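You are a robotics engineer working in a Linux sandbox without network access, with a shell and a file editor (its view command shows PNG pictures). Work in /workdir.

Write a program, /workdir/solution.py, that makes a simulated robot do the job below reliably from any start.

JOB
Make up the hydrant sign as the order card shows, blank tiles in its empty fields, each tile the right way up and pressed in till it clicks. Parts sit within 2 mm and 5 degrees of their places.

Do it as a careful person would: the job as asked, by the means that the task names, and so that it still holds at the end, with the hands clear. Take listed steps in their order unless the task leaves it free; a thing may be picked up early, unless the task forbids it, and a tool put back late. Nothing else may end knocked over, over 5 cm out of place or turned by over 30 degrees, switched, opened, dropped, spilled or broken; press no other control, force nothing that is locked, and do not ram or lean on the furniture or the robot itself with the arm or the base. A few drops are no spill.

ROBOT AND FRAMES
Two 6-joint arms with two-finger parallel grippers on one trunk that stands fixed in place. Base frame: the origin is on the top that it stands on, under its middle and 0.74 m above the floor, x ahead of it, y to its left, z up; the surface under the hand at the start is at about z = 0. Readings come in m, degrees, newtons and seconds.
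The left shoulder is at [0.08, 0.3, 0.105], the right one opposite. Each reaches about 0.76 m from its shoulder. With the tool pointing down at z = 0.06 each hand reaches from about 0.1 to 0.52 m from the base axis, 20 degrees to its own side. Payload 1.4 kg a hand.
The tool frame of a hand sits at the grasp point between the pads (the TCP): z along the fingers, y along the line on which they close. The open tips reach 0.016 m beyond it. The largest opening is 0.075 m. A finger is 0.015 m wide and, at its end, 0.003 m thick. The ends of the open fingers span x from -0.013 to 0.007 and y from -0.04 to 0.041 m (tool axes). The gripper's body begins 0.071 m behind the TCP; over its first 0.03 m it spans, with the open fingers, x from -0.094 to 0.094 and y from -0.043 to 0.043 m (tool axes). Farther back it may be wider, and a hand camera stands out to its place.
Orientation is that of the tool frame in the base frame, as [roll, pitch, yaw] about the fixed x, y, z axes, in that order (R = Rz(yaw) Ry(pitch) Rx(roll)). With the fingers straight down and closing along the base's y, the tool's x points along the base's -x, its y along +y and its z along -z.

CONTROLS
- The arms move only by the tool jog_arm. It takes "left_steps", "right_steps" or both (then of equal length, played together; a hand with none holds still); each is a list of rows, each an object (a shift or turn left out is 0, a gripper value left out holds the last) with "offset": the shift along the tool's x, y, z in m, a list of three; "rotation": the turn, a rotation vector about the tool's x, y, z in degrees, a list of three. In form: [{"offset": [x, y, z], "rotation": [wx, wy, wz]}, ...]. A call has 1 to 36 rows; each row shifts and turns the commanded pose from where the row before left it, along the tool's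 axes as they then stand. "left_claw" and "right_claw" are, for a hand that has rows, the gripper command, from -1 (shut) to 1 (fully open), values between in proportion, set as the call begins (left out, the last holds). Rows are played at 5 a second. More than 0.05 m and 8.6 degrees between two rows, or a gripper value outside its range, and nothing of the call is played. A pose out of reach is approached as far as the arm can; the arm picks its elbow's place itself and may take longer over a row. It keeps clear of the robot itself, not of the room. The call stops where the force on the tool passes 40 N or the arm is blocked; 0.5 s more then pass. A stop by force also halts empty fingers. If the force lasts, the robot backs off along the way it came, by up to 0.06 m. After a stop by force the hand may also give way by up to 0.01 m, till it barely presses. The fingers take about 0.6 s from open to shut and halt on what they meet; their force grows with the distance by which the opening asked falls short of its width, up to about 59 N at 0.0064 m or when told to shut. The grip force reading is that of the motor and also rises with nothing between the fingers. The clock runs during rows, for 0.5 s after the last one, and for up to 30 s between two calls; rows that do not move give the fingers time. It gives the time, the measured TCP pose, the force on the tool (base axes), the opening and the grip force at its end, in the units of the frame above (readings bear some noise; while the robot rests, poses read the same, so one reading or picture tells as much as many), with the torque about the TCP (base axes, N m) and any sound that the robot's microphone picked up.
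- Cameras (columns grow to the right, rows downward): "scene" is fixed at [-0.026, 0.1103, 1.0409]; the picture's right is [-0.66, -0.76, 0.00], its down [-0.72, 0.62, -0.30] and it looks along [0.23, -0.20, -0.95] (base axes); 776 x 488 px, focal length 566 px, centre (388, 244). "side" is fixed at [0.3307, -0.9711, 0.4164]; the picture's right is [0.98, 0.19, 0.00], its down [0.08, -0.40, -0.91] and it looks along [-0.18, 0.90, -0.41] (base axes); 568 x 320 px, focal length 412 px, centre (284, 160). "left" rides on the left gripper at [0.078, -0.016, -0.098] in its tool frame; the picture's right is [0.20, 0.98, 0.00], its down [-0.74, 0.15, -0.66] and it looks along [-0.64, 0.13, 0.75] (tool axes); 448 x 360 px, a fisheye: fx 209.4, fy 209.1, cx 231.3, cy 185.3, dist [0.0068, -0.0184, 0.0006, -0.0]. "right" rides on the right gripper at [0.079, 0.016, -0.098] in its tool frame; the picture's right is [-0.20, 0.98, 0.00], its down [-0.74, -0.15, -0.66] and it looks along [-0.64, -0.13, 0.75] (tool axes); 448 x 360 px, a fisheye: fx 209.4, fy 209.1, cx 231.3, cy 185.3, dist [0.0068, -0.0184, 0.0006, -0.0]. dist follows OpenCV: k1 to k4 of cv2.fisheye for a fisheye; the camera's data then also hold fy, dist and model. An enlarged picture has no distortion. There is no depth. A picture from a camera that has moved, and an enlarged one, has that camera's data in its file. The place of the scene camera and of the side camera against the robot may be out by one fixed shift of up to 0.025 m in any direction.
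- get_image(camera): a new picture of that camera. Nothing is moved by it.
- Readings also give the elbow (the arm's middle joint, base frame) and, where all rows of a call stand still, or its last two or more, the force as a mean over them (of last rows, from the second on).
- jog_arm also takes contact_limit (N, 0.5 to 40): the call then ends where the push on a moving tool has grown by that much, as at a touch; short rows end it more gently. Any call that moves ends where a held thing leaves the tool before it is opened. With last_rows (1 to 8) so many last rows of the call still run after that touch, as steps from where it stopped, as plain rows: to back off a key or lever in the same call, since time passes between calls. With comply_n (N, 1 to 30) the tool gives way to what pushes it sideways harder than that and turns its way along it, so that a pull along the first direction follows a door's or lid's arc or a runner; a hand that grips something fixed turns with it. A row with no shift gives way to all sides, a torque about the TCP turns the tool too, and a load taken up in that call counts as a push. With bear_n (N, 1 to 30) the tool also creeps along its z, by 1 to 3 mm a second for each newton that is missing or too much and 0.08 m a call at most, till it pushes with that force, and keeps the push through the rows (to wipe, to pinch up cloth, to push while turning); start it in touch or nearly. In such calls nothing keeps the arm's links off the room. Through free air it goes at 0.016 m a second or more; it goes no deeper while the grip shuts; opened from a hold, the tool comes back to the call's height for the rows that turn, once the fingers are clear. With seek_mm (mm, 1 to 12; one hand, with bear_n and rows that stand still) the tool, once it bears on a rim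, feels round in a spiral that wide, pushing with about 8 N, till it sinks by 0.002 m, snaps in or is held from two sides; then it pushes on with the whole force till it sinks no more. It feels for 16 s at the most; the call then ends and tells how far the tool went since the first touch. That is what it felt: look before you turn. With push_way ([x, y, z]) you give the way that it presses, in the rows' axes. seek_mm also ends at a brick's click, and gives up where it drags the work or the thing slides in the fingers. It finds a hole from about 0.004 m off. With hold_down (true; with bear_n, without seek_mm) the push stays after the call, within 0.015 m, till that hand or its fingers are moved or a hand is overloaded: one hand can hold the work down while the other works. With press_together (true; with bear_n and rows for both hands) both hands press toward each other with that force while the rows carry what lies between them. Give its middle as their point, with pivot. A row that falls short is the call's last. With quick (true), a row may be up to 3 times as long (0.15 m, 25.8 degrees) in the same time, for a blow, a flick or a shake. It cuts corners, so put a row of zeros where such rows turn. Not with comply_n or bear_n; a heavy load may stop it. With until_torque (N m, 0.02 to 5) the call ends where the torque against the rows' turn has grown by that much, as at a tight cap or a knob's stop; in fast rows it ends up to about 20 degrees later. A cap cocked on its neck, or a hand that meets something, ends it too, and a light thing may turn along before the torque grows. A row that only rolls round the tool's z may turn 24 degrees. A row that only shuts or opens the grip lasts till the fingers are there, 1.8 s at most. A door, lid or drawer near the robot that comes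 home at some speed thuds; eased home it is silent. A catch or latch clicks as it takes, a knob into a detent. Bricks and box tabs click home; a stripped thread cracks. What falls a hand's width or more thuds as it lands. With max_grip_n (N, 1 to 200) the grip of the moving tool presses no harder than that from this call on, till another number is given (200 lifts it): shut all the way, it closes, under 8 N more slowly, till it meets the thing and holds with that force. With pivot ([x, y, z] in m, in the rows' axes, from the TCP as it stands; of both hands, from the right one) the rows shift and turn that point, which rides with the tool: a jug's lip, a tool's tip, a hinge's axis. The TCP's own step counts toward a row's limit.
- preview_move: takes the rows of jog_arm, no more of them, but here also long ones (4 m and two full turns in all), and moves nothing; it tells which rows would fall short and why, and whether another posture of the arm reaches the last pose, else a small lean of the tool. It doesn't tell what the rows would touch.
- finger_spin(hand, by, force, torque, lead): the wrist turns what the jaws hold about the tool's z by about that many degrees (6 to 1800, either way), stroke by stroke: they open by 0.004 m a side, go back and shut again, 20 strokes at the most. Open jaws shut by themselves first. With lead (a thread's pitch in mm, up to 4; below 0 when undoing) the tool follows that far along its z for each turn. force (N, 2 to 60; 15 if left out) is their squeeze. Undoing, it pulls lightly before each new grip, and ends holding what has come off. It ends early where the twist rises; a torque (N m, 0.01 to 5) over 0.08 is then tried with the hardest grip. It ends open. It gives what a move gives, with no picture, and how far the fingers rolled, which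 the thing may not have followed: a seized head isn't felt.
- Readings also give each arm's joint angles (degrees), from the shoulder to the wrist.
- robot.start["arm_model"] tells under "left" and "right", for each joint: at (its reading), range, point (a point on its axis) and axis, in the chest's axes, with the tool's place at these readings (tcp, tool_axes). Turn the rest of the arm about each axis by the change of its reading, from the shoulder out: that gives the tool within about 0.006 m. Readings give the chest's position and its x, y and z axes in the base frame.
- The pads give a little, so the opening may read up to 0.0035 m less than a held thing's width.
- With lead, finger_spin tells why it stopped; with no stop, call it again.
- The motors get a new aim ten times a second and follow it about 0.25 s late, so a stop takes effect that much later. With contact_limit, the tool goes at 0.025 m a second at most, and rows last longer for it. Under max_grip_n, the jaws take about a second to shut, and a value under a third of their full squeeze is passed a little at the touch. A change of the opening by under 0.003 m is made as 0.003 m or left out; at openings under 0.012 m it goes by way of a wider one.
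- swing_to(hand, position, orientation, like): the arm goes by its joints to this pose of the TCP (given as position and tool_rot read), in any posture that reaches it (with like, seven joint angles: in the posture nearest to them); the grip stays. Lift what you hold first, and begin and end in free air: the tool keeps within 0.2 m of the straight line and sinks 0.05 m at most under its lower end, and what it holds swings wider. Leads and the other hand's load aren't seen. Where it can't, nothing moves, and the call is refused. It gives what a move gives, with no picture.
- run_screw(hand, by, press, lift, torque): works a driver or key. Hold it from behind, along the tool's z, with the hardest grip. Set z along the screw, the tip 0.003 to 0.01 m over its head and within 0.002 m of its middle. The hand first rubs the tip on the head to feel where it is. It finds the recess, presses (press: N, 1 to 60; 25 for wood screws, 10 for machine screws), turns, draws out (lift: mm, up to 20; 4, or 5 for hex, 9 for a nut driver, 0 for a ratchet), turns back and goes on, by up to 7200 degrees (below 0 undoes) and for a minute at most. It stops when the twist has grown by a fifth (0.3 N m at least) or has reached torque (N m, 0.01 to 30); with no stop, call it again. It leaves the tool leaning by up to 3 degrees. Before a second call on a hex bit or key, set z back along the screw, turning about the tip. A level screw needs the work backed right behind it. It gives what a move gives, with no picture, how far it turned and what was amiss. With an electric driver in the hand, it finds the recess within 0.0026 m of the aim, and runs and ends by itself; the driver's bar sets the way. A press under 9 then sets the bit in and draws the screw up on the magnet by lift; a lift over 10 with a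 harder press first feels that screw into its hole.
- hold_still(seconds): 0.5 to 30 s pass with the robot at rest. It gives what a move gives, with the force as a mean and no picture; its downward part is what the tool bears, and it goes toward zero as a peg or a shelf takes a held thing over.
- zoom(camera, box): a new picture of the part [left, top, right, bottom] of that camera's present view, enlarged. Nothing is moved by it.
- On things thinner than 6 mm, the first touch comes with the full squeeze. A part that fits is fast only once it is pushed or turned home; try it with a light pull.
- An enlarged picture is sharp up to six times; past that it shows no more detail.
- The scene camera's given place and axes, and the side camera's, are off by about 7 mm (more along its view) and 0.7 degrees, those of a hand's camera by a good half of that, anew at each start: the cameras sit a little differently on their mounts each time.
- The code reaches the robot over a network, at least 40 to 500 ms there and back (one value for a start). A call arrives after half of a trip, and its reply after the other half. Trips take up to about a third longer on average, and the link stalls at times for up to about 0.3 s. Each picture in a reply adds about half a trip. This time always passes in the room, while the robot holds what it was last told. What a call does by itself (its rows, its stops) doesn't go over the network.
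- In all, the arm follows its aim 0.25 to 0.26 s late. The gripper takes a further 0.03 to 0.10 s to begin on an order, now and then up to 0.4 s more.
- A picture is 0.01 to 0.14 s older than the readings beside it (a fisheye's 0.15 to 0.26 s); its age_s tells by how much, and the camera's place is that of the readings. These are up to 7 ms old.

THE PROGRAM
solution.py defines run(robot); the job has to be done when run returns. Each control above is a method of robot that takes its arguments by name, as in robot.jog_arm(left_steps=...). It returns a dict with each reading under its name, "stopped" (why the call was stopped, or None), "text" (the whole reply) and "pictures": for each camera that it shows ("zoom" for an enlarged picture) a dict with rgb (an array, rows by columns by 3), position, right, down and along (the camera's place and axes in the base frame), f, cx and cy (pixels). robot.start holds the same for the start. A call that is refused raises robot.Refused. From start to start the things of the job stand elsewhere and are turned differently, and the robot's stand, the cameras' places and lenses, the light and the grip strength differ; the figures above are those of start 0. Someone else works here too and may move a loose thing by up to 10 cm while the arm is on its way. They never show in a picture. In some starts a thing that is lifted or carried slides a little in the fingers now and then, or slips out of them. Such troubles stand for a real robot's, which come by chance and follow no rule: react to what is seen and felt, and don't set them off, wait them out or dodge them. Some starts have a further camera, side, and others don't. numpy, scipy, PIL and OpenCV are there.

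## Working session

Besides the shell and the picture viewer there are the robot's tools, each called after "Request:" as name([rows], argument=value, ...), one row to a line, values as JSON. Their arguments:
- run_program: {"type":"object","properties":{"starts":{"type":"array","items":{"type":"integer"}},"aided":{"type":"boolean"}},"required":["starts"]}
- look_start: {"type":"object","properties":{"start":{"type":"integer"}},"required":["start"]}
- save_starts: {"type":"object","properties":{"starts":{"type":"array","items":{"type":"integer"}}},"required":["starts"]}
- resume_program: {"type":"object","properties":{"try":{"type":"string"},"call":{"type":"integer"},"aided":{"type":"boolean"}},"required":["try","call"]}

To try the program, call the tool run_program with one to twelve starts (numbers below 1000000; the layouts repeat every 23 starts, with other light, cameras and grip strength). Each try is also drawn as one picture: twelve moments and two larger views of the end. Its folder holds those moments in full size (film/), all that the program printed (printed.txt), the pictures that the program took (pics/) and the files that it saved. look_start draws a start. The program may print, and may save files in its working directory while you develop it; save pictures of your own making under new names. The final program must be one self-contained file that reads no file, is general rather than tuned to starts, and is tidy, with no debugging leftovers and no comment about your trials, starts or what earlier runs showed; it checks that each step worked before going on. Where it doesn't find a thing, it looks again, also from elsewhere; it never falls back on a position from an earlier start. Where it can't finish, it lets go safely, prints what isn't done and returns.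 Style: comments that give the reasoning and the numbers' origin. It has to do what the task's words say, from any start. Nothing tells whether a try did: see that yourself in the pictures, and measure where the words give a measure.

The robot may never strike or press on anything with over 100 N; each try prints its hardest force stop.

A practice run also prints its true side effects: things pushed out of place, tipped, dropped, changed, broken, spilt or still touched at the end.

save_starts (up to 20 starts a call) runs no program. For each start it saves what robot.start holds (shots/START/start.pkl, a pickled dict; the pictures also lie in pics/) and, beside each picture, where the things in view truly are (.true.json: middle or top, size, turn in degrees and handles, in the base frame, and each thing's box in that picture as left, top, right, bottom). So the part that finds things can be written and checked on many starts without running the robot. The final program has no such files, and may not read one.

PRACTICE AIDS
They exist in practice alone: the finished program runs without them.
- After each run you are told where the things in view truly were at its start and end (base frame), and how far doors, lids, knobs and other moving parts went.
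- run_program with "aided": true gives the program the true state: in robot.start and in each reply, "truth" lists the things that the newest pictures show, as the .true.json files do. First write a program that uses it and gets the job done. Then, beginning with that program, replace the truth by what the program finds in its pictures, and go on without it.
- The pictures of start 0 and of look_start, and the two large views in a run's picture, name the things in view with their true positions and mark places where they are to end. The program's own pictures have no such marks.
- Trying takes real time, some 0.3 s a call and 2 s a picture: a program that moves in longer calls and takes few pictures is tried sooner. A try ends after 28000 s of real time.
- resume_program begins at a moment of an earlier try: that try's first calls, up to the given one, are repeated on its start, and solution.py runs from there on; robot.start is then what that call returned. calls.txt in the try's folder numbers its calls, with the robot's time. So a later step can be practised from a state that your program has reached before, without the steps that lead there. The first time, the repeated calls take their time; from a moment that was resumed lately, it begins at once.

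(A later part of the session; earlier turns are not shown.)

Request:
run_program(starts=[61,63,64,67,68,47])

```text
start 61: the program ran to its end; ended at 2170 s after 1229 calls; force stops 1, the hardest at 40 N; side effects: none; picture: runs/034_start61/film.png
truly, at the start (base frame, m): letter tile middle [0.218, -0.347, 0.005], turned -117.0 degrees; digit tile middle [0.257, 0.23, 0.005], turned -105.0 degrees; digit tile middle [0.375, -0.286, 0.005], turned -37.0 degrees; digit tile middle [0.13, 0.054, 0.005], turned -73.0 degrees; number tile middle [0.476, -0.371, 0.005], turned 40.0 degrees; digit tile middle [0.406, -0.362, 0.005], turned -92.0 degrees; digit tile middle [0.27, 0.126, 0.005], turned -89.0 degrees; comma tile middle [0.258, 0.344, 0.005], turned -11.0 degrees; digit tile middle [0.293, -0.309, 0.005], turned -86.0 degrees; blank tile middle [0.294, -0.249, 0.005], turned -98.0 degrees; blank tile middle [0.394, 0.171, 0.005], turned -85.0 degrees; narrow blank tile middle [0.084, -0.144, 0.005], turned 100.0 degrees; blank tile middle [0.143, 0.151, 0.005], turned -102.0 degrees; blank tile middle [0.384, 0.279, 0.005], turned -62.0 degrees; digit tile middle [0.337, 0.208, 0.005], turned -102.0 degrees; comma tile middle [0.274, -0.36, 0.005], turned -131.0 degrees
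truly, at the end (base frame, m): letter tile middle [0.374, 0.017, 0.017], turned -89.0 degrees; digit tile middle [0.315, 0.019, 0.017], turned -90.0 degrees; digit tile middle [0.374, -0.048, 0.017], turned -91.0 degrees; digit tile middle [0.374, -0.075, 0.017], turned -90.0 degrees; number tile middle [0.378, -0.142, 0.017], turned -90.0 degrees; digit tile middle [0.374, -0.021, 0.017], turned -90.0 degrees; digit tile middle [0.315, -0.009, 0.017], turned -90.0 degrees; comma tile middle [0.263, -0.084, 0.017], turned -89.0 degrees; digit tile middle [0.315, -0.051, 0.017], turned -90.0 degrees; blank tile middle [0.315, -0.117, 0.017], turned 90.0 degrees; blank tile middle [0.315, -0.089, 0.017], turned 90.0 degrees; narrow blank tile middle [0.315, -0.138, 0.017], turned 90.0 degrees; blank tile middle [0.263, -0.035, 0.017], turned 90.0 degrees; blank tile middle [0.315, -0.158, 0.017], turned -90.0 degrees; digit tile middle [0.263, -0.063, 0.017], turned -90.0 degrees; comma tile middle [0.315, -0.03, 0.017], turned -90.0 degrees
Done: every tile has snapped in, and the sign reads as the card does.

start 63: the program ran to its end; ended at 2739 s after 1874 calls; force stops 1, the hardest at 41 N; side effects: none; picture: runs/034_start63/film.png
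truly, at the start (base frame, m): letter tile middle [0.119, -0.205, 0.005], turned 65.0 degrees; digit tile middle [0.251, 0.293, 0.005], turned -97.0 degrees; digit tile middle [0.392, -0.202, 0.005], turned -74.0 degrees; digit tile middle [0.155, 0.171, 0.005], turned -73.0 degrees; number tile middle [0.381, -0.285, 0.005], turned 1.0 degrees; digit tile middle [0.187, -0.241, 0.005], turned -103.0 degrees; digit tile middle [0.31, 0.166, 0.005], turned -91.0 degrees; comma tile middle [0.192, 0.353, 0.005], turned -10.0 degrees; digit tile middle [0.313, -0.294, 0.005], turned -100.0 degrees; blank tile middle [0.29, -0.233, 0.005], turned -82.0 degrees; blank tile middle [0.441, 0.169, 0.005], turned -65.0 degrees; narrow blank tile middle [0.104, -0.048, 0.005], turned -25.0 degrees; blank tile middle [0.225, 0.215, 0.005], turned -103.0 degrees; blank tile middle [0.402, 0.301, 0.005], turned -83.0 degrees; digit tile middle [0.366, 0.236, 0.005], turned -118.0 degrees; comma tile middle [0.181, -0.38, 0.005], turned -86.0 degrees
truly, at the end (base frame, m): letter tile middle [0.374, 0.067, 0.017], turned -90.0 degrees; digit tile middle [0.374, 0.03, 0.017], turned -90.0 degrees; digit tile middle [0.374, 0.002, 0.017], turned -90.0 degrees; digit tile middle [0.374, -0.025, 0.017], turned -90.0 degrees; number tile middle [0.378, -0.092, 0.017], turned -90.0 degrees; digit tile middle [0.315, 0.069, 0.017], turned -90.0 degrees; digit tile middle [0.315, 0.041, 0.017], turned -90.0 degrees; comma tile middle [0.315, 0.02, 0.017], turned -90.0 degrees; digit tile middle [0.315, -0.001, 0.017], turned -90.0 degrees; blank tile middle [0.315, -0.039, 0.017], turned -90.0 degrees; blank tile middle [0.315, -0.109, 0.017], turned -90.0 degrees; narrow blank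 tile middle [0.315, -0.088, 0.017], turned -90.0 degrees; blank tile middle [0.315, -0.067, 0.017], turned 90.0 degrees; blank tile middle [0.263, 0.015, 0.017], turned 90.0 degrees; digit tile middle [0.263, -0.013, 0.017], turned -89.0 degrees; comma tile middle [0.263, -0.034, 0.017], turned -90.0 degrees
Done: every tile has snapped in, and the sign reads as the card does.

start 64: the program ran to its end; ended at 2235 s after 1517 calls; force stops 1, the hardest at 41 N; side effects: none; picture: runs/034_start64/film.png
truly, at the start (base frame, m): letter tile middle [0.179, -0.247, 0.005], turned -93.0 degrees; digit tile middle [0.189, 0.281, 0.005], turned -72.0 degrees; digit tile middle [0.383, -0.212, 0.005], turned -93.0 degrees; digit tile middle [0.146, 0.133, 0.005], turned -75.0 degrees; number tile middle [0.383, -0.367, 0.005], turned 129.0 degrees; digit tile middle [0.254, -0.319, 0.005], turned -50.0 degrees; digit tile middle [0.289, 0.173, 0.005], turned -48.0 degrees; comma tile middle [0.303, 0.326, 0.005], turned 82.0 degrees; digit tile middle [0.366, -0.265, 0.005], turned -72.0 degrees; blank tile middle [0.256, -0.251, 0.005], turned -95.0 degrees; blank tile middle [0.393, 0.229, 0.005], turned -78.0 degrees; narrow blank tile middle [0.124, -0.141, 0.005], turned 25.0 degrees; blank tile middle [0.142, 0.221, 0.005], turned -124.0 degrees; blank tile middle [0.36, 0.289, 0.005], turned -94.0 degrees; digit tile middle [0.217, 0.182, 0.005], turned -93.0 degrees; comma tile middle [0.198, -0.432, 0.005], turned -1.0 degrees
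truly, at the end (base frame, m): letter tile middle [0.374, 0.067, 0.017], turned -90.0 degrees; digit tile middle [0.374, 0.03, 0.017], turned -90.0 degrees; digit tile middle [0.374, 0.002, 0.017], turned -90.0 degrees; digit tile middle [0.374, -0.025, 0.017], turned -89.0 degrees; number tile middle [0.378, -0.092, 0.017], turned -90.0 degrees; digit tile middle [0.315, 0.069, 0.017], turned -90.0 degrees; digit tile middle [0.315, 0.041, 0.017], turned -90.0 degrees; comma tile middle [0.315, 0.02, 0.017], turned -89.0 degrees; digit tile middle [0.315, -0.001, 0.017], turned -91.0 degrees; blank tile middle [0.315, -0.067, 0.017], turned 90.0 degrees; blank tile middle [0.315, -0.109, 0.017], turned -90.0 degrees; narrow blank tile middle [0.315, -0.088, 0.017], turned -90.0 degrees; blank tile middle [0.315, -0.039, 0.017], turned 91.0 degrees; blank tile middle [0.263, 0.015, 0.017], turned -89.0 degrees; digit tile middle [0.263, -0.013, 0.017], turned -90.0 degrees; comma tile middle [0.263, -0.034, 0.017], turned -91.0 degrees
Done: every tile has snapped in, and the sign reads as the card does.

start 67: the program ran to its end; ended at 1581 s after 912 calls; force stops 0; side effects: none; picture: runs/034_start67/film.png
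truly, at the start (base frame, m): letter tile middle [0.125, -0.161, 0.005], turned 145.0 degrees; digit tile middle [0.33, 0.33, 0.005], turned -67.0 degrees; digit tile middle [0.389, -0.245, 0.005], turned 39.0 degrees; digit tile middle [0.137, 0.084, 0.005], turned -98.0 degrees; number tile middle [0.406, -0.321, 0.005], turned -39.0 degrees; digit tile middle [0.222, -0.272, 0.005], turned -92.0 degrees; digit tile middle [0.274, 0.164, 0.005], turned -78.0 degrees; comma tile middle [0.173, 0.283, 0.005], turned -70.0 degrees; digit tile middle [0.326, -0.26, 0.005], turned -108.0 degrees; blank tile middle [0.312, -0.203, 0.005], turned -102.0 degrees; blank tile middle [0.298, 0.277, 0.005], turned -74.0 degrees; narrow blank tile middle [0.059, -0.171, 0.005], turned -44.0 degrees; blank tile middle [0.138, 0.197, 0.005], turned -60.0 degrees; blank tile middle [0.376, 0.245, 0.005], turned -98.0 degrees; digit tile middle [0.202, 0.189, 0.005], turned -94.0 degrees; comma tile middle [0.208, -0.341, 0.005], turned -53.0 degrees
truly, at the end (base frame, m): letter tile middle [0.374, 0.067, 0.017], turned -90.0 degrees; digit tile middle [0.374, 0.03, 0.017], turned -90.0 degrees; digit tile middle [0.389, -0.245, 0.005], turned 39.0 degrees; digit tile middle [0.137, 0.084, 0.005], turned -98.0 degrees; number tile middle [0.378, -0.092, 0.017], turned -90.0 degrees; digit tile middle [0.315, 0.069, 0.017], turned -90.0 degrees; digit tile middle [0.315, 0.041, 0.017], turned -90.0 degrees; comma tile middle [0.315, 0.02, 0.017], turned -90.0 degrees; digit tile middle [0.315, -0.001, 0.017], turned -89.0 degrees; blank tile middle [0.312, -0.203, 0.005], turned -102.0 degrees; blank tile middle [0.298, 0.277, 0.005], turned -74.0 degrees; narrow blank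 tile middle [0.348, -0.203, 0.006], turned 139.0 degrees; blank tile middle [0.138, 0.197, 0.005], turned -60.0 degrees; blank tile middle [0.376, 0.245, 0.005], turned -98.0 degrees; digit tile middle [0.301, 0.182, 0.005], turned -25.0 degrees; comma tile middle [0.263, -0.034, 0.017], turned -90.0 degrees
Stopped: the tiles are moved about without getting any further.
Not done: fields [3, 4, 10, 11, 12, 13, 14, 15], counted in reading order, are not as the card shows.

start 68: the program ran to its end; ended at 2944 s after 1861 calls; force stops 0; side effects: none; picture: runs/034_start68/film.png
truly, at the start (base frame, m): letter tile middle [0.128, -0.423, 0.005], turned -45.0 degrees; digit tile middle [0.283, 0.128, 0.005], turned -157.0 degrees; digit tile middle [0.445, -0.402, 0.005], turned -149.0 degrees; digit tile middle [0.147, -0.078, 0.005], turned -61.0 degrees; number tile middle [0.362, -0.556, 0.005], turned 18.0 degrees; digit tile middle [0.164, -0.604, 0.005], turned 91.0 degrees; digit tile middle [0.226, -0.024, 0.005], turned -57.0 degrees; comma tile middle [0.103, -0.028, 0.005], turned 69.0 degrees; digit tile middle [0.401, -0.473, 0.005], turned -69.0 degrees; blank tile middle [0.327, -0.453, 0.005], turned -75.0 degrees; blank tile middle [0.458, -0.054, 0.005], turned -67.0 degrees; narrow blank tile middle [0.165, -0.309, 0.005], turned -76.0 degrees; blank tile middle [0.214, 0.054, 0.005], turned -100.0 degrees; blank tile middle [0.468, 0.067, 0.005], turned -98.0 degrees; digit tile middle [0.407, 0.026, 0.005], turned -64.0 degrees; comma tile middle [0.14, -0.488, 0.005], turned 102.0 degrees
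truly, at the end (base frame, m): letter tile middle [0.374, -0.134, 0.017], turned -90.0 degrees; digit tile middle [0.315, -0.132, 0.017], turned -90.0 degrees; digit tile middle [0.374, -0.198, 0.017], turned -90.0 degrees; digit tile middle [0.374, -0.225, 0.017], turned -90.0 degrees; number tile middle [0.378, -0.292, 0.017], turned -90.0 degrees; digit tile middle [0.374, -0.171, 0.017], turned -90.0 degrees; digit tile middle [0.315, -0.159, 0.017], turned -90.0 degrees; comma tile middle [0.315, -0.18, 0.017], turned -89.0 degrees; digit tile middle [0.315, -0.201, 0.017], turned -90.0 degrees; blank tile middle [0.315, -0.308, 0.017], turned -90.0 degrees; blank tile middle [0.315, -0.267, 0.017], turned -90.0 degrees; narrow blank tile middle [0.315, -0.288, 0.017], turned -90.0 degrees; blank tile middle [0.315, -0.239, 0.017], turned 90.0 degrees; blank tile middle [0.263, -0.185, 0.017], turned 91.0 degrees; digit tile middle [0.263, -0.213, 0.017], turned -90.0 degrees; comma tile middle [0.263, -0.234, 0.017], turned -91.0 degrees
Done: every tile has snapped in, and the sign reads as the card does.

start 47: the program ran to its end; ended at 1238 s after 800 calls; force stops 0; side effects: none; picture: runs/034_start47/film.png
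truly, at the start (base frame, m): letter tile middle [0.149, -0.446, 0.005], turned -62.0 degrees; digit tile middle [0.273, 0.129, 0.005], turned -54.0 degrees; digit tile middle [0.404, -0.417, 0.005], turned 162.0 degrees; digit tile middle [0.141, -0.085, 0.005], turned -121.0 degrees; number tile middle [0.43, -0.521, 0.005], turned 99.0 degrees; digit tile middle [0.309, -0.534, 0.005], turned 38.0 degrees; digit tile middle [0.326, -0.024, 0.005], turned -97.0 degrees; comma tile middle [0.13, -0.007, 0.005], turned -88.0 degrees; digit tile middle [0.246, -0.425, 0.005], turned -108.0 degrees; blank tile middle [0.314, -0.415, 0.005], turned -66.0 degrees; blank tile middle [0.481, 0.026, 0.005], turned -109.0 degrees; narrow blank tile middle [0.151, -0.289, 0.005], turned 157.0 degrees; blank tile middle [0.213, -0.051, 0.005], turned -68.0 degrees; blank tile middle [0.424, 0.118, 0.005], turned -95.0 degrees; digit tile middle [0.252, 0.018, 0.005], turned -115.0 degrees; comma tile middle [0.145, -0.563, 0.005], turned 37.0 degrees
truly, at the end (base frame, m): letter tile middle [0.374, -0.133, 0.017], turned -90.0 degrees; digit tile middle [0.315, -0.132, 0.017], turned -90.0 degrees; digit tile middle [0.374, -0.198, 0.017], turned -90.0 degrees; digit tile middle [0.374, -0.225, 0.017], turned -90.0 degrees; number tile middle [0.378, -0.292, 0.017], turned -90.0 degrees; digit tile middle [0.374, -0.171, 0.017], turned -90.0 degrees; digit tile middle [0.315, -0.159, 0.017], turned -90.0 degrees; comma tile middle [0.263, -0.234, 0.017], turned -90.0 degrees; digit tile middle [0.315, -0.201, 0.017], turned -90.0 degrees; blank tile middle [0.315, -0.267, 0.017], turned -90.0 degrees; blank tile middle [0.315, -0.239, 0.017], turned 90.0 degrees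; narrow blank tile middle [0.315, -0.288, 0.017], turned 90.0 degrees; blank tile middle [0.263, -0.185, 0.017], turned -90.0 degrees; blank tile middle [0.315, -0.309, 0.017], turned 91.0 degrees; digit tile middle [0.263, -0.213, 0.017], turned -90.0 degrees; comma tile middle [0.315, -0.18, 0.017], turned -90.0 degrees
Done: every tile has snapped in, and the sign reads as the card does.
```

```bash
cd /workdir; for s in 61 63 64 67 68 47; do echo == $s; grep -E "TEST|TROUBLE|RAKE|SUSPECT|FETCH|real|stopped'" runs/034_start$s/out.txt | cut -c1-130 | awk '{k=$0; sub(/^\[[0-9]+ [0-9]+s\]/,"",k); if(k==p){c++}else{if(c)print "   x" c+1; c=0; print} p=k}' | head -40; done
```

```text
== 61
[0 0s] TESTPLAN ['narrow', 'sign']
[306 518s] TESTROLL narrow
[306 518s] TROUBLE test slip
[505 889s] TESTDROP sign (25.0, 38.0) [ 46.78 -44.25  37.1   33.45 -42.04  71.55]
[507 892s] TROUBLE a tile has slipped from the fingers
[521 915s] FETCH right 3 180 [  0.   0. 180.]
[941 1676s] TROUBLE no tile for an open field is in reach
[953 1682s] SUSPECT [array([-446.37,  -11.05])]
[968 1715s]    * jog_arm {'stopped': 'stopped in row 13 (left hand): the force on the tool passed its limit at 40 N (the readings 
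[972 1721s] TROUBLE no tile for an open field is in reach
   x2
[1162 2045s]    * jog_arm {'stopped': 'stopped in row 5 (left hand): the held thing left the tool; the commanded pose is now the m
[1163 2046s] TROUBLE the left arm was stopped on its way
[1229 2169s] real 1594.46 cpu 138.28
== 63
[0 0s] TESTPLAN ['blank', 'heap']
[326 521s] TESTDROP heap (25.0, 38.0) [ 273.87   67.91   31.97    0.     -0.   -144.9 ]
[328 525s] TROUBLE a tile has slipped from the fingers
[510 781s] SUSPECT [array([265.31,  61.43])]
[1009 1557s] TROUBLE no tile for an open field is in reach
[1110 1685s] SUSPECT [array([265.09,  61.43])]
[1121 1701s] TROUBLE no tile for an open field is in reach
[1222 1829s] SUSPECT [array([265.12,  61.5 ])]
[1233 1845s] TROUBLE no tile for an open field is in reach
[1334 1973s] SUSPECT [array([266.04,  61.47])]
[1340 1985s] TROUBLE no tile for an open field is in reach
[1441 2113s] SUSPECT [array([265.67,  61.35])]
[1447 2126s] TROUBLE a tile is not where it was seen
[1549 2254s] RAKE right (50.0, 24.0) [262.81  65.43 -16.3 ] [-0.94 -0.34  0.  ] 12.0 0 0
[1555 2272s] TROUBLE no tile for an open field is in reach
   x2
[1675 2451s] TESTROLL blank
[1675 2451s] TROUBLE test slip
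[1705 2488s] TROUBLE no tile for an open field is in reach
[1746 2542s]    * jog_arm {'stopped': 'stopped in row 3 (right hand): the force on the tool passed its limit at 41 N (the readings
[1748 2545s] TROUBLE a tile does not snap in
[1762 2560s] FETCH left 1 180 [  0.   0. 180.]
[1830 2672s] TROUBLE no tile for an open field is in reach
[1874 2738s] real 2157.01 cpu 230.68
== 64
[0 0s] TESTPLAN ['wide', 'heap']
[276 406s] TESTDROP heap (12.0, 38.0) [-157.57 -171.85   31.77   -0.     -0.     97.53]
[278 409s] TROUBLE a tile has slipped from the fingers
[642 934s] TESTROLL wide
[642 934s] TROUBLE test slip
[1007 1497s] TROUBLE no tile for an open field is in reach
[1114 1639s] RAKE left (12.0, 38.0) [-205.36   19.44  -16.3 ] [0.5  0.87 0.  ] 12.0 -60 0
[1120 1654s] TROUBLE no tile for an open field is in reach
   x2
[1220 1802s]    * jog_arm {'stopped': 'stopped in row 3 (right hand): the force on the tool passed its limit at 41 N (the readings
[1222 1805s] TROUBLE a tile does not snap in
[1236 1821s] FETCH right -1 270 [ -0.  -0. -90.]
[1277 1883s] TROUBLE no tile for an open field is in reach
   x2
[1517 2234s] real 1774.98 cpu 175.87
== 67
[0 0s] TESTPLAN ['wide', 'edge']
[332 476s] TESTDROP edge (12.0, 38.0) [147.4   10.96  34.5    2.88 -14.8   21.96]
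[334 479s] TROUBLE a tile has slipped from the fingers
[506 737s] TESTROLL wide
[506 737s] TROUBLE test slip
[912 1580s] real 1144.72 cpu 161.25
== 68
[0 0s] TESTPLAN ['narrow', 'edge']
[310 474s] TESTROLL narrow
[310 474s] TROUBLE test slip
[422 644s] SUSPECT [array([-924.23, -345.28])]
[646 1034s] TESTDROP edge (25.0, 38.0) [-145.76   -5.6    32.2    17.11    1.27 -170.4 ]
[648 1037s] TROUBLE a tile has slipped from the fingers
[660 1046s] SUSPECT [array([-195.98,   -3.06])]
[964 1531s] TROUBLE no tile for an open field is in reach
[1082 1702s] RAKE right (12.0, 38.0) [  86.8  -155.07  -16.3 ] [0.94 0.34 0.  ] 4.5 60 15
[1088 1722s] TROUBLE no tile for an open field is in reach
[1102 1742s] FETCH right 3 0 [0. 0. 0.]
[1107 1758s] TROUBLE a tile has slipped from the fingers
[1121 1778s] FETCH right 3 180 [  0.   0. 180.]
[1126 1789s] TROUBLE a tile has slipped from the fingers
[1141 1804s] FETCH right 3 0 [  0. -15.   0.]
[1146 1820s] TROUBLE a tile has slipped from the fingers
[1160 1840s] FETCH right 3 180 [ 23.49  -0.   178.46]
[1165 1852s] TROUBLE a tile has slipped from the fingers
[1179 1866s] FETCH right 3 180 [  0.   0. 180.]
[1184 1877s] TROUBLE a tile has slipped from the fingers
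[1448 2288s] TROUBLE no tile for an open field is in reach
[1546 2423s] RAKE left (12.0, 38.0) [-226.58  -22.94  -16.3 ] [1. 0. 0.] 9.0 0 0
[1552 2441s] TROUBLE no tile for an open field is in reach
[1563 2450s] SUSPECT [array([-226.33,  -29.18])]
[1587 2500s] TROUBLE no tile for an open field is in reach
[1720 2718s]    * swing_to {'stopped': 'stopped (left hand): the held thing left the tool; the commanded pose is now the measured 
[1720 2718s] TROUBLE a tile has slipped from the fingers
[1790 2828s] TROUBLE no tile for an open field is in reach
[1861 2944s] real 2304.97 cpu 264.2
== 47
[0 0s] TESTPLAN ['number', 'sign']
[250 378s] TESTDROP sign (25.0, 38.0) [-75.73 -38.68  37.82  41.73  37.38 -89.46]
[252 381s] TROUBLE a tile has slipped from the fingers
[267 403s] FETCH right 1 180 [  0.   0. 180.]
[800 1238s] real 972.25 cpu 62.84
```

```bash
cd /workdir && awk '/TESTROLL/{f=1} f' runs/034_start67/out.txt | grep -E "PLAN|seen|survey|put|refused|too near|INSPECT" | cut -c1-200 | head -40
```

```text
[518 744s] survey [((9.0, 38.0, 25.0), array([-204.,  -26.]), np.float64(0.89)), ((9.0, 38.0, 12.0), array([182.,  30.]), np.float64(0.88))]
[519 744s] PLAN right (25.0, 38.0) [252.12 -95.59  -7.3    0.     0.   175.99] 180 [  0.   0. 180.] [ 101.38 -153.52   -7.3     0.      0.    135.  ]
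[526 771s] seen 1.0 [-2.13  2.    0.86  0.01 -0.01  1.64] (25.0, 38.0) rise -0.15
[535 786s] put [ 1.79 -0.    0.38  0.14 -0.32 -0.08] [ 0.15 -0.01  6.92]
[538 790s] PLAN left (25.0, 38.0) [ 100.12 -152.26   -7.3     0.      0.    134.92] 0 [0. 0. 0.] (5, 180)
[547 809s] seen 1.0 [ 1.48 -4.3   6.3  -0.    0.04 -0.51] (25.0, 38.0) rise -0.12
[574 849s] PLAN left (9.0, 38.0, 25.0) [-204.47  -25.68    8.7     0.      0.     65.45] 180 [ 24.99  -0.   178.26] [-201.08  -18.92    3.81   27.28  -42.44   61.44]
[580 859s] seen 0.9 [-3.34 -0.15 -0.47 -0.01  0.07 -0.1 ] (9.0, 38.0, 25.0) rise 0.0
[589 872s] put [-10.12   0.32   2.35   0.04   2.07  -0.03] [-0.89 -0.44  4.75]
[592 876s] PLAN right (9.0, 38.0, 12.0) [182.48  30.24  -4.3   -0.    -0.    48.84] 180 [ 38.96  -0.   175.73] [258.49   9.32  -4.3    0.     0.     0.  ]
[601 891s] seen 0.9 [-3.23 -5.25 -1.96  0.01  0.    0.2 ] (9.0, 38.0, 25.0) rise 0.0
[601 891s] PLAN right (9.0, 38.0, 25.0) [184.3   24.36   8.7    0.     0.    49.04] 0 [  0.   -15.96   0.  ] [258.49   9.32   3.81  35.26  38.62 -79.42]
[607 904s] seen 0.9 [  3.66   4.36 -12.56  -0.    -0.    -0.47] (9.0, 38.0, 12.0) rise 0.0
[607 904s] PLAN right (9.0, 38.0, 12.0) [183.41  29.98  -4.3    0.     0.    48.57] 180 [ 38.96  -0.   175.73] [258.49   9.32  -4.3    0.     0.     0.  ]
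[613 918s] seen 0.9 [-2.94 -4.88 -1.99  0.    0.    0.32] (9.0, 38.0, 25.0) rise 0.0
[613 918s] PLAN right (9.0, 38.0, 25.0) [185.12  24.55   8.7    0.     0.    48.89] 0 [  0.   -15.96   0.  ] [258.49   9.32   3.81  35.26  38.62 -79.42]
[619 931s] seen 0.9 [  2.72   5.22 -12.53  -0.    -0.01  -0.28] (9.0, 38.0, 12.0) rise 0.0
[619 931s] PLAN right (9.0, 38.0, 12.0) [182.98  30.02  -4.3    0.     0.    48.61] 180 [ 38.96  -0.   175.73] [258.49   9.32  -4.3    0.     0.     0.  ]
[625 944s] seen 0.9 [-2.56 -5.25 -2.11  0.    0.    0.27] (9.0, 38.0, 25.0) rise 0.0
[625 944s] PLAN right (9.0, 38.0, 25.0) [185.22  24.63   8.7    0.     0.    48.88] 0 [  0.   -15.96   0.  ] [258.49   9.32   3.81  35.26  38.62 -79.42]
[631 958s] seen 0.9 [  2.55   5.14 -12.78  -0.    -0.01  -0.27] (9.0, 38.0, 12.0) rise 0.0
[631 958s] PLAN right (9.0, 38.0, 12.0) [183.03  29.94  -4.3    0.     0.    48.61] 180 [ 38.96  -0.   175.73] [258.49   9.32  -4.3    0.     0.     0.  ]
[637 971s] seen 0.9 [-2.42 -5.3  -1.93  0.   -0.    0.3 ] (9.0, 38.0, 25.0) rise 0.0
[637 971s] PLAN right (9.0, 38.0, 25.0) [185.41  24.62   8.7    0.     0.    48.91] 0 [  0.   -15.96   0.  ] [258.49   9.32   3.81  35.26  38.62 -79.42]
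[643 984s] seen 0.9 [  2.47   5.38 -12.52  -0.    -0.01  -0.3 ] (9.0, 38.0, 12.0) rise 0.0
[643 984s] PLAN right (9.0, 38.0, 12.0) [182.97  30.02  -4.3    0.     0.    48.61] 180 [ 38.96  -0.   175.73] [258.49   9.32  -4.3    0.     0.     0.  ]
[649 998s] seen 0.9 [-2.5  -5.35 -2.03  0.    0.    0.29] (9.0, 38.0, 25.0) rise 0.0
[649 998s] PLAN right (9.0, 38.0, 25.0) [185.33  24.61   8.7    0.     0.    48.9 ] 0 [  0.   -15.96   0.  ] [258.49   9.32   3.81  35.26  38.62 -79.42]
[655 1011s] seen 0.9 [  2.96   5.01 -12.52  -0.    -0.    -0.33] (9.0, 38.0, 12.0) rise 0.0
[655 1011s] PLAN right (9.0, 38.0, 12.0) [183.5   30.13  -4.3    0.     0.    48.57] 180 [ 38.96  -0.   175.73] [258.49   9.32  -4.3    0.     0.     0.  ]
[661 1024s] seen 0.9 [-3.14 -4.83 -1.72  0.   -0.    0.38] (9.0, 38.0, 25.0) rise 0.0
[661 1024s] PLAN right (9.0, 38.0, 25.0) [185.05  24.58   8.7    0.     0.    48.95] 0 [  0.   -15.96   0.  ] [258.49   9.32   3.81  35.26  38.62 -79.42]
[667 1037s] seen 0.9 [  2.83   5.05 -12.9   -0.    -0.01  -0.33] (9.0, 38.0, 12.0) rise 0.0
[667 1037s] PLAN right (9.0, 38.0, 12.0) [183.1   30.03  -4.3    0.     0.    48.62] 180 [ 38.96  -0.   175.73] [258.49   9.32  -4.3    0.     0.     0.  ]
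[673 1051s] seen 0.9 [-2.83 -5.13 -1.73  0.01 -0.    0.28] (9.0, 38.0, 25.0) rise 0.0
[673 1051s] PLAN right (9.0, 38.0, 25.0) [185.08  24.52   8.7    0.     0.    48.9 ] 0 [  0.   -15.96   0.  ] [258.49   9.32   3.81  35.26  38.62 -79.42]
[679 1064s] seen 0.9 [  2.72   5.24 -12.42  -0.    -0.    -0.31] (9.0, 38.0, 12.0) rise 0.0
[679 1064s] PLAN right (9.0, 38.0, 12.0) [182.93  30.01  -4.3    0.     0.    48.59] 180 [ 38.96  -0.   175.73] [258.49   9.32  -4.3    0.     0.     0.  ]
[685 1077s] seen 0.9 [-2.63 -5.27 -1.93  0.    0.    0.34] (9.0, 38.0, 25.0) rise 0.0
[685 1077s] PLAN right (9.0, 38.0, 25.0) [185.13  24.55   8.7    0.     0.    48.93] 0 [  0.   -15.96   0.  ] [258.49   9.32   3.81  35.26  38.62 -79.42]
```

```bash
cd /workdir && awk '/^\[941 /{f=1} f' runs/034_start61/out.txt | grep -E "PLAN|seen|survey|put|refused|too near|INSPECT|TROUBLE|stopped|SHORT|near " | cut -c1-330 | head -30; grep -E "survey \[" runs/034_start61/out.txt | cut -c1-200 | head -5
```

```text
[941 1676s] TROUBLE no tile for an open field is in reach
[952 1682s] survey []
[953 1682s] PLAN left (12.0, 38.0) [-446.37  -11.05   -7.3    -0.     -0.    107.77] 180 [ 35.31  -0.   176.5 ] [-447.95   -3.56   -7.35   62.39  -46.13   92.71]
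[959 1699s] seen 1.0 [ 0.48  0.74  0.67  0.    0.01 -0.42] (12.0, 38.0) rise 0.0
[963 1703s] near 0.0 0.99 place [-446.65   -9.59   -7.5     0.     -0.    107.24] off [-2.2   0.95 -0.15 -0.07 -0.02 -0.01]
[968 1715s]    * jog_arm {'stopped': 'stopped in row 13 (left hand): the force on the tool passed its limit at 40 N (the readings are from after the stop); the commanded pose is now the measured one', 'stops so far': '1, the hardest at 40 N', 'stopped in row 13 (left hand)': 'the force on the tool passed its limit at 40 N (the r
[968 1715s] SHORT time_s: 1715.3
[969 1716s] put [-6.32  0.75  4.2  -0.07  1.52 -0.13] [ 0.3  -0.21 -0.9 ]
[972 1721s] TROUBLE no tile for an open field is in reach
[983 1727s] survey [((9.0, 38.0, 12.0), array([-446.,  -14.]), np.float64(0.88))]
[984 1727s] PLAN left (9.0, 38.0, 12.0) [-445.51  -13.74   -4.3    -0.     -0.    107.72] 180 [ 30.29  -0.   177.43] [-447.95   -3.56   -6.14   53.66  -39.68   96.56]
[990 1746s] seen 0.9 [ 0.9   0.53  0.26  0.    0.01 -0.44] (9.0, 38.0, 12.0) rise 0.0
[994 1750s] near 0.0 1.0 place [-445.7   -12.3    -4.98   -0.01    0.01  107.11] off [-0.8   0.94  0.21  0.07  0.21  0.06]
[999 1762s] put [-7.63  0.37  3.5  -0.02  1.59 -0.12] [-0.39 -1.15  5.16]
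[1002 1767s] TROUBLE no tile for an open field is in reach
[1013 1773s] survey []
[1014 1773s] PLAN left (12.0, 38.0) [-445.76  -13.71   -7.3    -0.     -0.    107.9 ] 180 [  0.   0. 180.] (15, 0)
[1020 1790s] seen 1.0 [ 2.87  0.15 -1.74 -0.   -0.02 -0.63] (12.0, 38.0) rise -12.18
[1023 1794s] near 0.0 1.0 place [-446.56  -10.15  -10.03    0.09   -0.06  107.12] off [-1.15  0.56  0.64  0.15 -0.23 -0.1 ]
[1043 1835s] PLAN left (25.0, 38.0) [-178.65   39.98   -7.3    -0.     -0.    174.45] 180 [  0.   0. 180.] [-188.45  -46.68   -7.3     0.      0.     45.  ]
[1049 1845s] seen 1.0 [-1.39 -0.9  -1.69 -0.   -0.04 -0.22] (25.0, 38.0) rise -0.12
[1053 1850s] near 0.0 1.0 place [-176.9    40.67  -10.33    0.27   -0.02  174.25] off [-1.16  0.52  0.63 -0.12  0.24 -0.13]
[1058 1863s] put [ 1.08  0.33 -2.9  -0.06 -0.23  0.33] [ 0.15 -0.05  3.85]
[1061 1867s] PLAN left (25.0, 38.0) [-278.12   21.89   -7.3     0.      0.    167.53] 0 [0. 0. 0.] [-149.65 -147.15   -7.3     0.      0.    180.  ]
[1066 1873s] seen 1.0 [ 1.32 -0.33 -1.52  0.    0.01  0.23] (25.0, 38.0) rise -0.17
[1070 1878s] near 0.0 1.0 place [-278.26   22.61  -10.51   -0.11    0.04  167.9 ] off [ 1.72  1.08  0.27  0.62 -0.26  0.  ]
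[1075 1889s] put [-1.19  0.19 -1.85  0.14  0.31 -0.09] [-0.64 -0.25  3.96]
[1078 1894s] PLAN right (25.0, 38.0) [-187.92  -45.68   -7.3     0.      0.     45.33] 180 [  0.   0. 180.] (16, 180)
[1087 1913s] seen 1.0 [-1.76 -0.03  2.38  0.01 -0.03  0.15] (25.0, 38.0) rise -0.05
[1090 1918s] near 0.0 1.0 place [-189.66  -47.9    -5.5     0.09   -0.1    45.56] off [-0.23  0.97  2.53  0.41  0.23 -0.12]
[82 107s] survey [((9.0, 38.0, 12.0), array([-270.,   17.]), np.float64(0.75))]
[317 524s] survey [((9.0, 38.0, 12.0), array([-444.,  -13.]), np.float64(0.86))]
[518 903s] survey [((9.0, 38.0, 12.0), array([-444.,  -13.]), np.float64(0.86))]
[544 952s] survey [((9.0, 38.0, 12.0), array([-444.,  -13.]), np.float64(0.86))]
[952 1682s] survey []
```

```bash
cd /workdir && awk '/TESTROLL/{f=1} f' runs/034_start68/out.txt | grep -E "survey \[|STRAY|strays|SUSPECT|RAKE|raked|FETCH|down|TROUBLE|INSPECT|PLAN .*\(9|PLAN .*\(12" | cut -c1-230 | head -70
```

```text
[310 474s] TROUBLE test slip
[321 483s] survey [((50.0, 24.0), array([-219., -279.]), np.float64(0.35)), ((12.0, 38.0), array([-241., -279.]), np.float64(0.45))]
[322 483s] strays 0.16 0.2
[322 483s] STRAY 0.16 [-151.39  -75.03   -2.78   -3.08  -23.07   15.06] {15}
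[324 494s] INSPECT left (12.0, 38.0) [-226.58  -22.94   -7.3    -0.     -0.     92.11]
[333 511s] INSPECT left (12.0, 38.0) [-924.23 -345.28   -7.3    -0.     -0.     49.06]
[418 635s] INSPECT right (25.0, 38.0) [-226.87    7.89   -7.3    -0.     -0.     31.12]
[422 644s] SUSPECT [array([-924.23, -345.28])]
[482 748s] PLAN right (12.0, 38.0) [-192.23 -213.96   -7.3     0.      0.    158.08] 180 [  0.   0. 180.] (7, 0)
[648 1037s] TROUBLE a tile has slipped from the fingers
[659 1046s] survey [((9.0, 38.0, 25.0), array([-211., -274.]), np.float64(0.26)), ((12.0, 38.0), array([-237., -277.]), np.float64(0.43))]
[660 1046s] strays 0.31 0.39
[660 1046s] STRAY 0.31 [-161.31   -2.14    1.78  -22.47  -13.5    60.96] {5, 15}
[660 1046s] SUSPECT [array([-195.98,   -3.06])]
[746 1177s] INSPECT right (25.0, 38.0) [-195.98   -3.06   -7.3     0.      0.    155.46]
[773 1221s] PLAN right (12.0, 38.0) [  88.56 -153.38   -7.3     0.      0.     14.3 ] 270 [-11.77 -11.77 -89.44] [197.71  62.52  -7.3    0.     0.     0.  ]
[774 1221s] PLAN right (12.0, 38.0) [  88.56 -153.38   -7.3     0.      0.     14.3 ] 180 [-34.35   0.   176.69] [197.71  62.52  -7.3    0.     0.     0.  ]
[775 1221s] PLAN right (12.0, 38.0) [  88.56 -153.38   -7.3     0.      0.     14.3 ] 270 [ 17.26  17.26 -88.79] [197.71  62.52  -7.3    0.     0.     0.  ]
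[776 1221s] PLAN right (12.0, 38.0) [  88.56 -153.38   -7.3     0.      0.     14.3 ] 270 [  0.   0. -75.] [197.71  62.52  -7.3    0.     0.     0.  ]
[777 1221s] PLAN right (12.0, 38.0) [  88.56 -153.38   -7.3     0.      0.     14.3 ] 270 [ -9.81 -12.79 -74.55] [197.71  62.52  -7.3    0.     0.     0.  ]
[778 1221s] PLAN right (12.0, 38.0) [  88.56 -153.38   -7.3     0.      0.     14.3 ] 270 [ 14.39  18.75 -74.02] [197.71  62.52  -7.3    0.     0.     0.  ]
[779 1221s] PLAN right (12.0, 38.0) [  88.56 -153.38   -7.3     0.      0.     14.3 ] 270 [  -0.   -0. -105.] [197.71  62.52  -7.3    0.     0.     0.  ]
[780 1221s] PLAN right (12.0, 38.0) [  88.56 -153.38   -7.3     0.      0.     14.3 ] 270 [ -13.73  -10.54 -104.32] [197.71  62.52  -7.3    0.     0.     0.  ]
[781 1221s] PLAN right (12.0, 38.0) [  88.56 -153.38   -7.3     0.      0.     14.3 ] 270 [  20.13   15.44 -103.54] [197.71  62.52  -7.3    0.     0.     0.  ]
[782 1221s] PLAN right (12.0, 38.0) [  88.56 -153.38   -7.3     0.      0.     14.3 ] 180 [ 23.49  -0.   178.46] [197.71  62.52  -7.3    0.     0.   180.  ]
[788 1230s] PLAN right (12.0, 38.0) [  86.8  -155.07   -7.3     0.      0.     14.2 ] 270 [  0.   0. -62.] [197.71  62.52  -7.3    0.     0.     0.  ]
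[789 1230s] PLAN right (12.0, 38.0) [  86.8  -155.07   -7.3     0.      0.     14.2 ] 270 [ -8.11 -13.5  -61.63] [197.71  62.52  -7.3    0.     0.     0.  ]
[790 1230s] PLAN right (12.0, 38.0) [  86.8  -155.07   -7.3     0.      0.     14.2 ] 270 [ 11.9   19.8  -61.21] [197.71  62.52  -7.3    0.     0.     0.  ]
[791 1230s] PLAN right (12.0, 38.0) [  86.8  -155.07   -7.3     0.      0.     14.2 ] 270 [  -0.   -0. -118.] [197.71  62.52  -7.3    0.     0.     0.  ]
[792 1230s] PLAN right (12.0, 38.0) [  86.8  -155.07   -7.3     0.      0.     14.2 ] 270 [ -15.43   -9.27 -117.21] [197.71  62.52  -7.3    0.     0.     0.  ]
[793 1230s] PLAN right (12.0, 38.0) [  86.8  -155.07   -7.3     0.      0.     14.2 ] 270 [  22.61   13.58 -116.31] [197.71  62.52  -7.3    0.     0.     0.  ]
[794 1230s] PLAN right (12.0, 38.0) [  86.8  -155.07   -7.3     0.      0.     14.2 ] 90 [ 13.73 -10.54 104.32] [197.71  62.52  -7.3    0.     0.   180.  ]
[795 1230s] PLAN right (12.0, 38.0) [  86.8  -155.07   -7.3     0.      0.     14.2 ] 270 [  0.   0. -52.] [197.71  62.52  -7.3    0.     0.     0.  ]
[796 1230s] PLAN right (12.0, 38.0) [  86.8  -155.07   -7.3     0.      0.     14.2 ] 90 [ 15.43  -9.27 117.21] [197.71  62.52  -7.3    0.     0.   180.  ]
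[797 1230s] PLAN right (12.0, 38.0) [  86.8  -155.07   -7.3     0.      0.     14.2 ] 270 [ -6.81 -13.95 -51.69] [197.71  62.52  -7.3    0.     0.     0.  ]
[798 1230s] PLAN right (12.0, 38.0) [  86.8  -155.07   -7.3     0.      0.     14.2 ] 270 [  9.98  20.46 -51.34] [197.71  62.52  -7.3    0.     0.     0.  ]
[964 1531s] TROUBLE no tile for an open field is in reach
[975 1540s] survey [((50.0, 24.0), array([-220., -279.]), np.float64(0.32)), ((12.0, 38.0), array([-237., -277.]), np.float64(0.45))]
[976 1540s] strays 0.34 0.47
[976 1540s] STRAY 0.47 [-158.39  -82.2    12.66   -9.66   -7.13   72.64] {15}
[1066 1682s] INSPECT left (25.0, 38.0) [-187.66  -90.36   -7.3     0.      0.    149.26]
[1082 1702s] RAKE right (12.0, 38.0) [  86.8  -155.07  -16.3 ] [0.94 0.34 0.  ] 4.5 60 15
[1087 1721s] raked [ 0.55  3.15  2.05 -0.43 -0.26  0.22] [-0.61 -1.29 -0.3 ]
[1088 1722s] TROUBLE no tile for an open field is in reach
[1099 1732s] survey [((50.0, 24.0), array([-220., -279.]), np.float64(0.34)), ((12.0, 38.0), array([-237., -277.]), np.float64(0.44))]
[1100 1732s] strays 0.5 0.62
[1100 1732s] STRAY 0.62 [ 130.08 -117.53   12.52   10.88    0.38    4.01] {15}
[1102 1742s] FETCH right 3 0 [0. 0. 0.]
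[1105 1755s] down [-0.33 -1.78 -1.76  0.6   0.   -0.12]
[1107 1758s] TROUBLE a tile has slipped from the fingers
[1118 1768s] survey [((50.0, 24.0), array([-220., -279.]), np.float64(0.34)), ((12.0, 38.0), array([-237., -277.]), np.float64(0.43))]
[1119 1768s] strays 0.5 0.63
[1119 1768s] STRAY 0.63 [ 130.3  -117.42   12.52   10.87    0.54    5.67] {15}
[1121 1778s] FETCH right 3 180 [  0.   0. 180.]
[1124 1786s] down [-0.35 -0.55 -0.81  0.19 -0.11  0.17]
[1126 1789s] TROUBLE a tile has slipped from the fingers
[1137 1795s] survey [((50.0, 24.0), array([-219., -279.]), np.float64(0.35)), ((12.0, 38.0), array([-237., -277.]), np.float64(0.45))]
[1138 1795s] strays 0.5 0.62
[1138 1795s] STRAY 0.62 [ 130.85 -117.49   12.52   10.88    0.09    0.97] {15}
[1141 1804s] FETCH right 3 0 [  0. -15.   0.]
[1144 1817s] down [-0.55  0.11 -0.32 -0.02 -0.39  0.06]
[1146 1820s] TROUBLE a tile has slipped from the fingers
[1157 1831s] survey [((50.0, 24.0), array([-219., -279.]), np.float64(0.34)), ((12.0, 38.0), array([-237., -277.]), np.float64(0.43))]
[1158 1831s] strays 0.51 0.61
[1158 1831s] STRAY 0.61 [ 130.25 -117.55   12.52   10.88   -0.     -0.02] {15}
[1160 1840s] FETCH right 3 180 [ 23.49  -0.   178.46]
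[1163 1848s] down [ 0.32 -1.37  0.88  0.09 -0.05 -0.06]
[1165 1852s] TROUBLE a tile has slipped from the fingers
[1176 1857s] survey [((50.0, 24.0), array([-219., -279.]), np.float64(0.35)), ((12.0, 38.0), array([-237., -277.]), np.float64(0.43))]
[1177 1857s] strays 0.5 0.61
```

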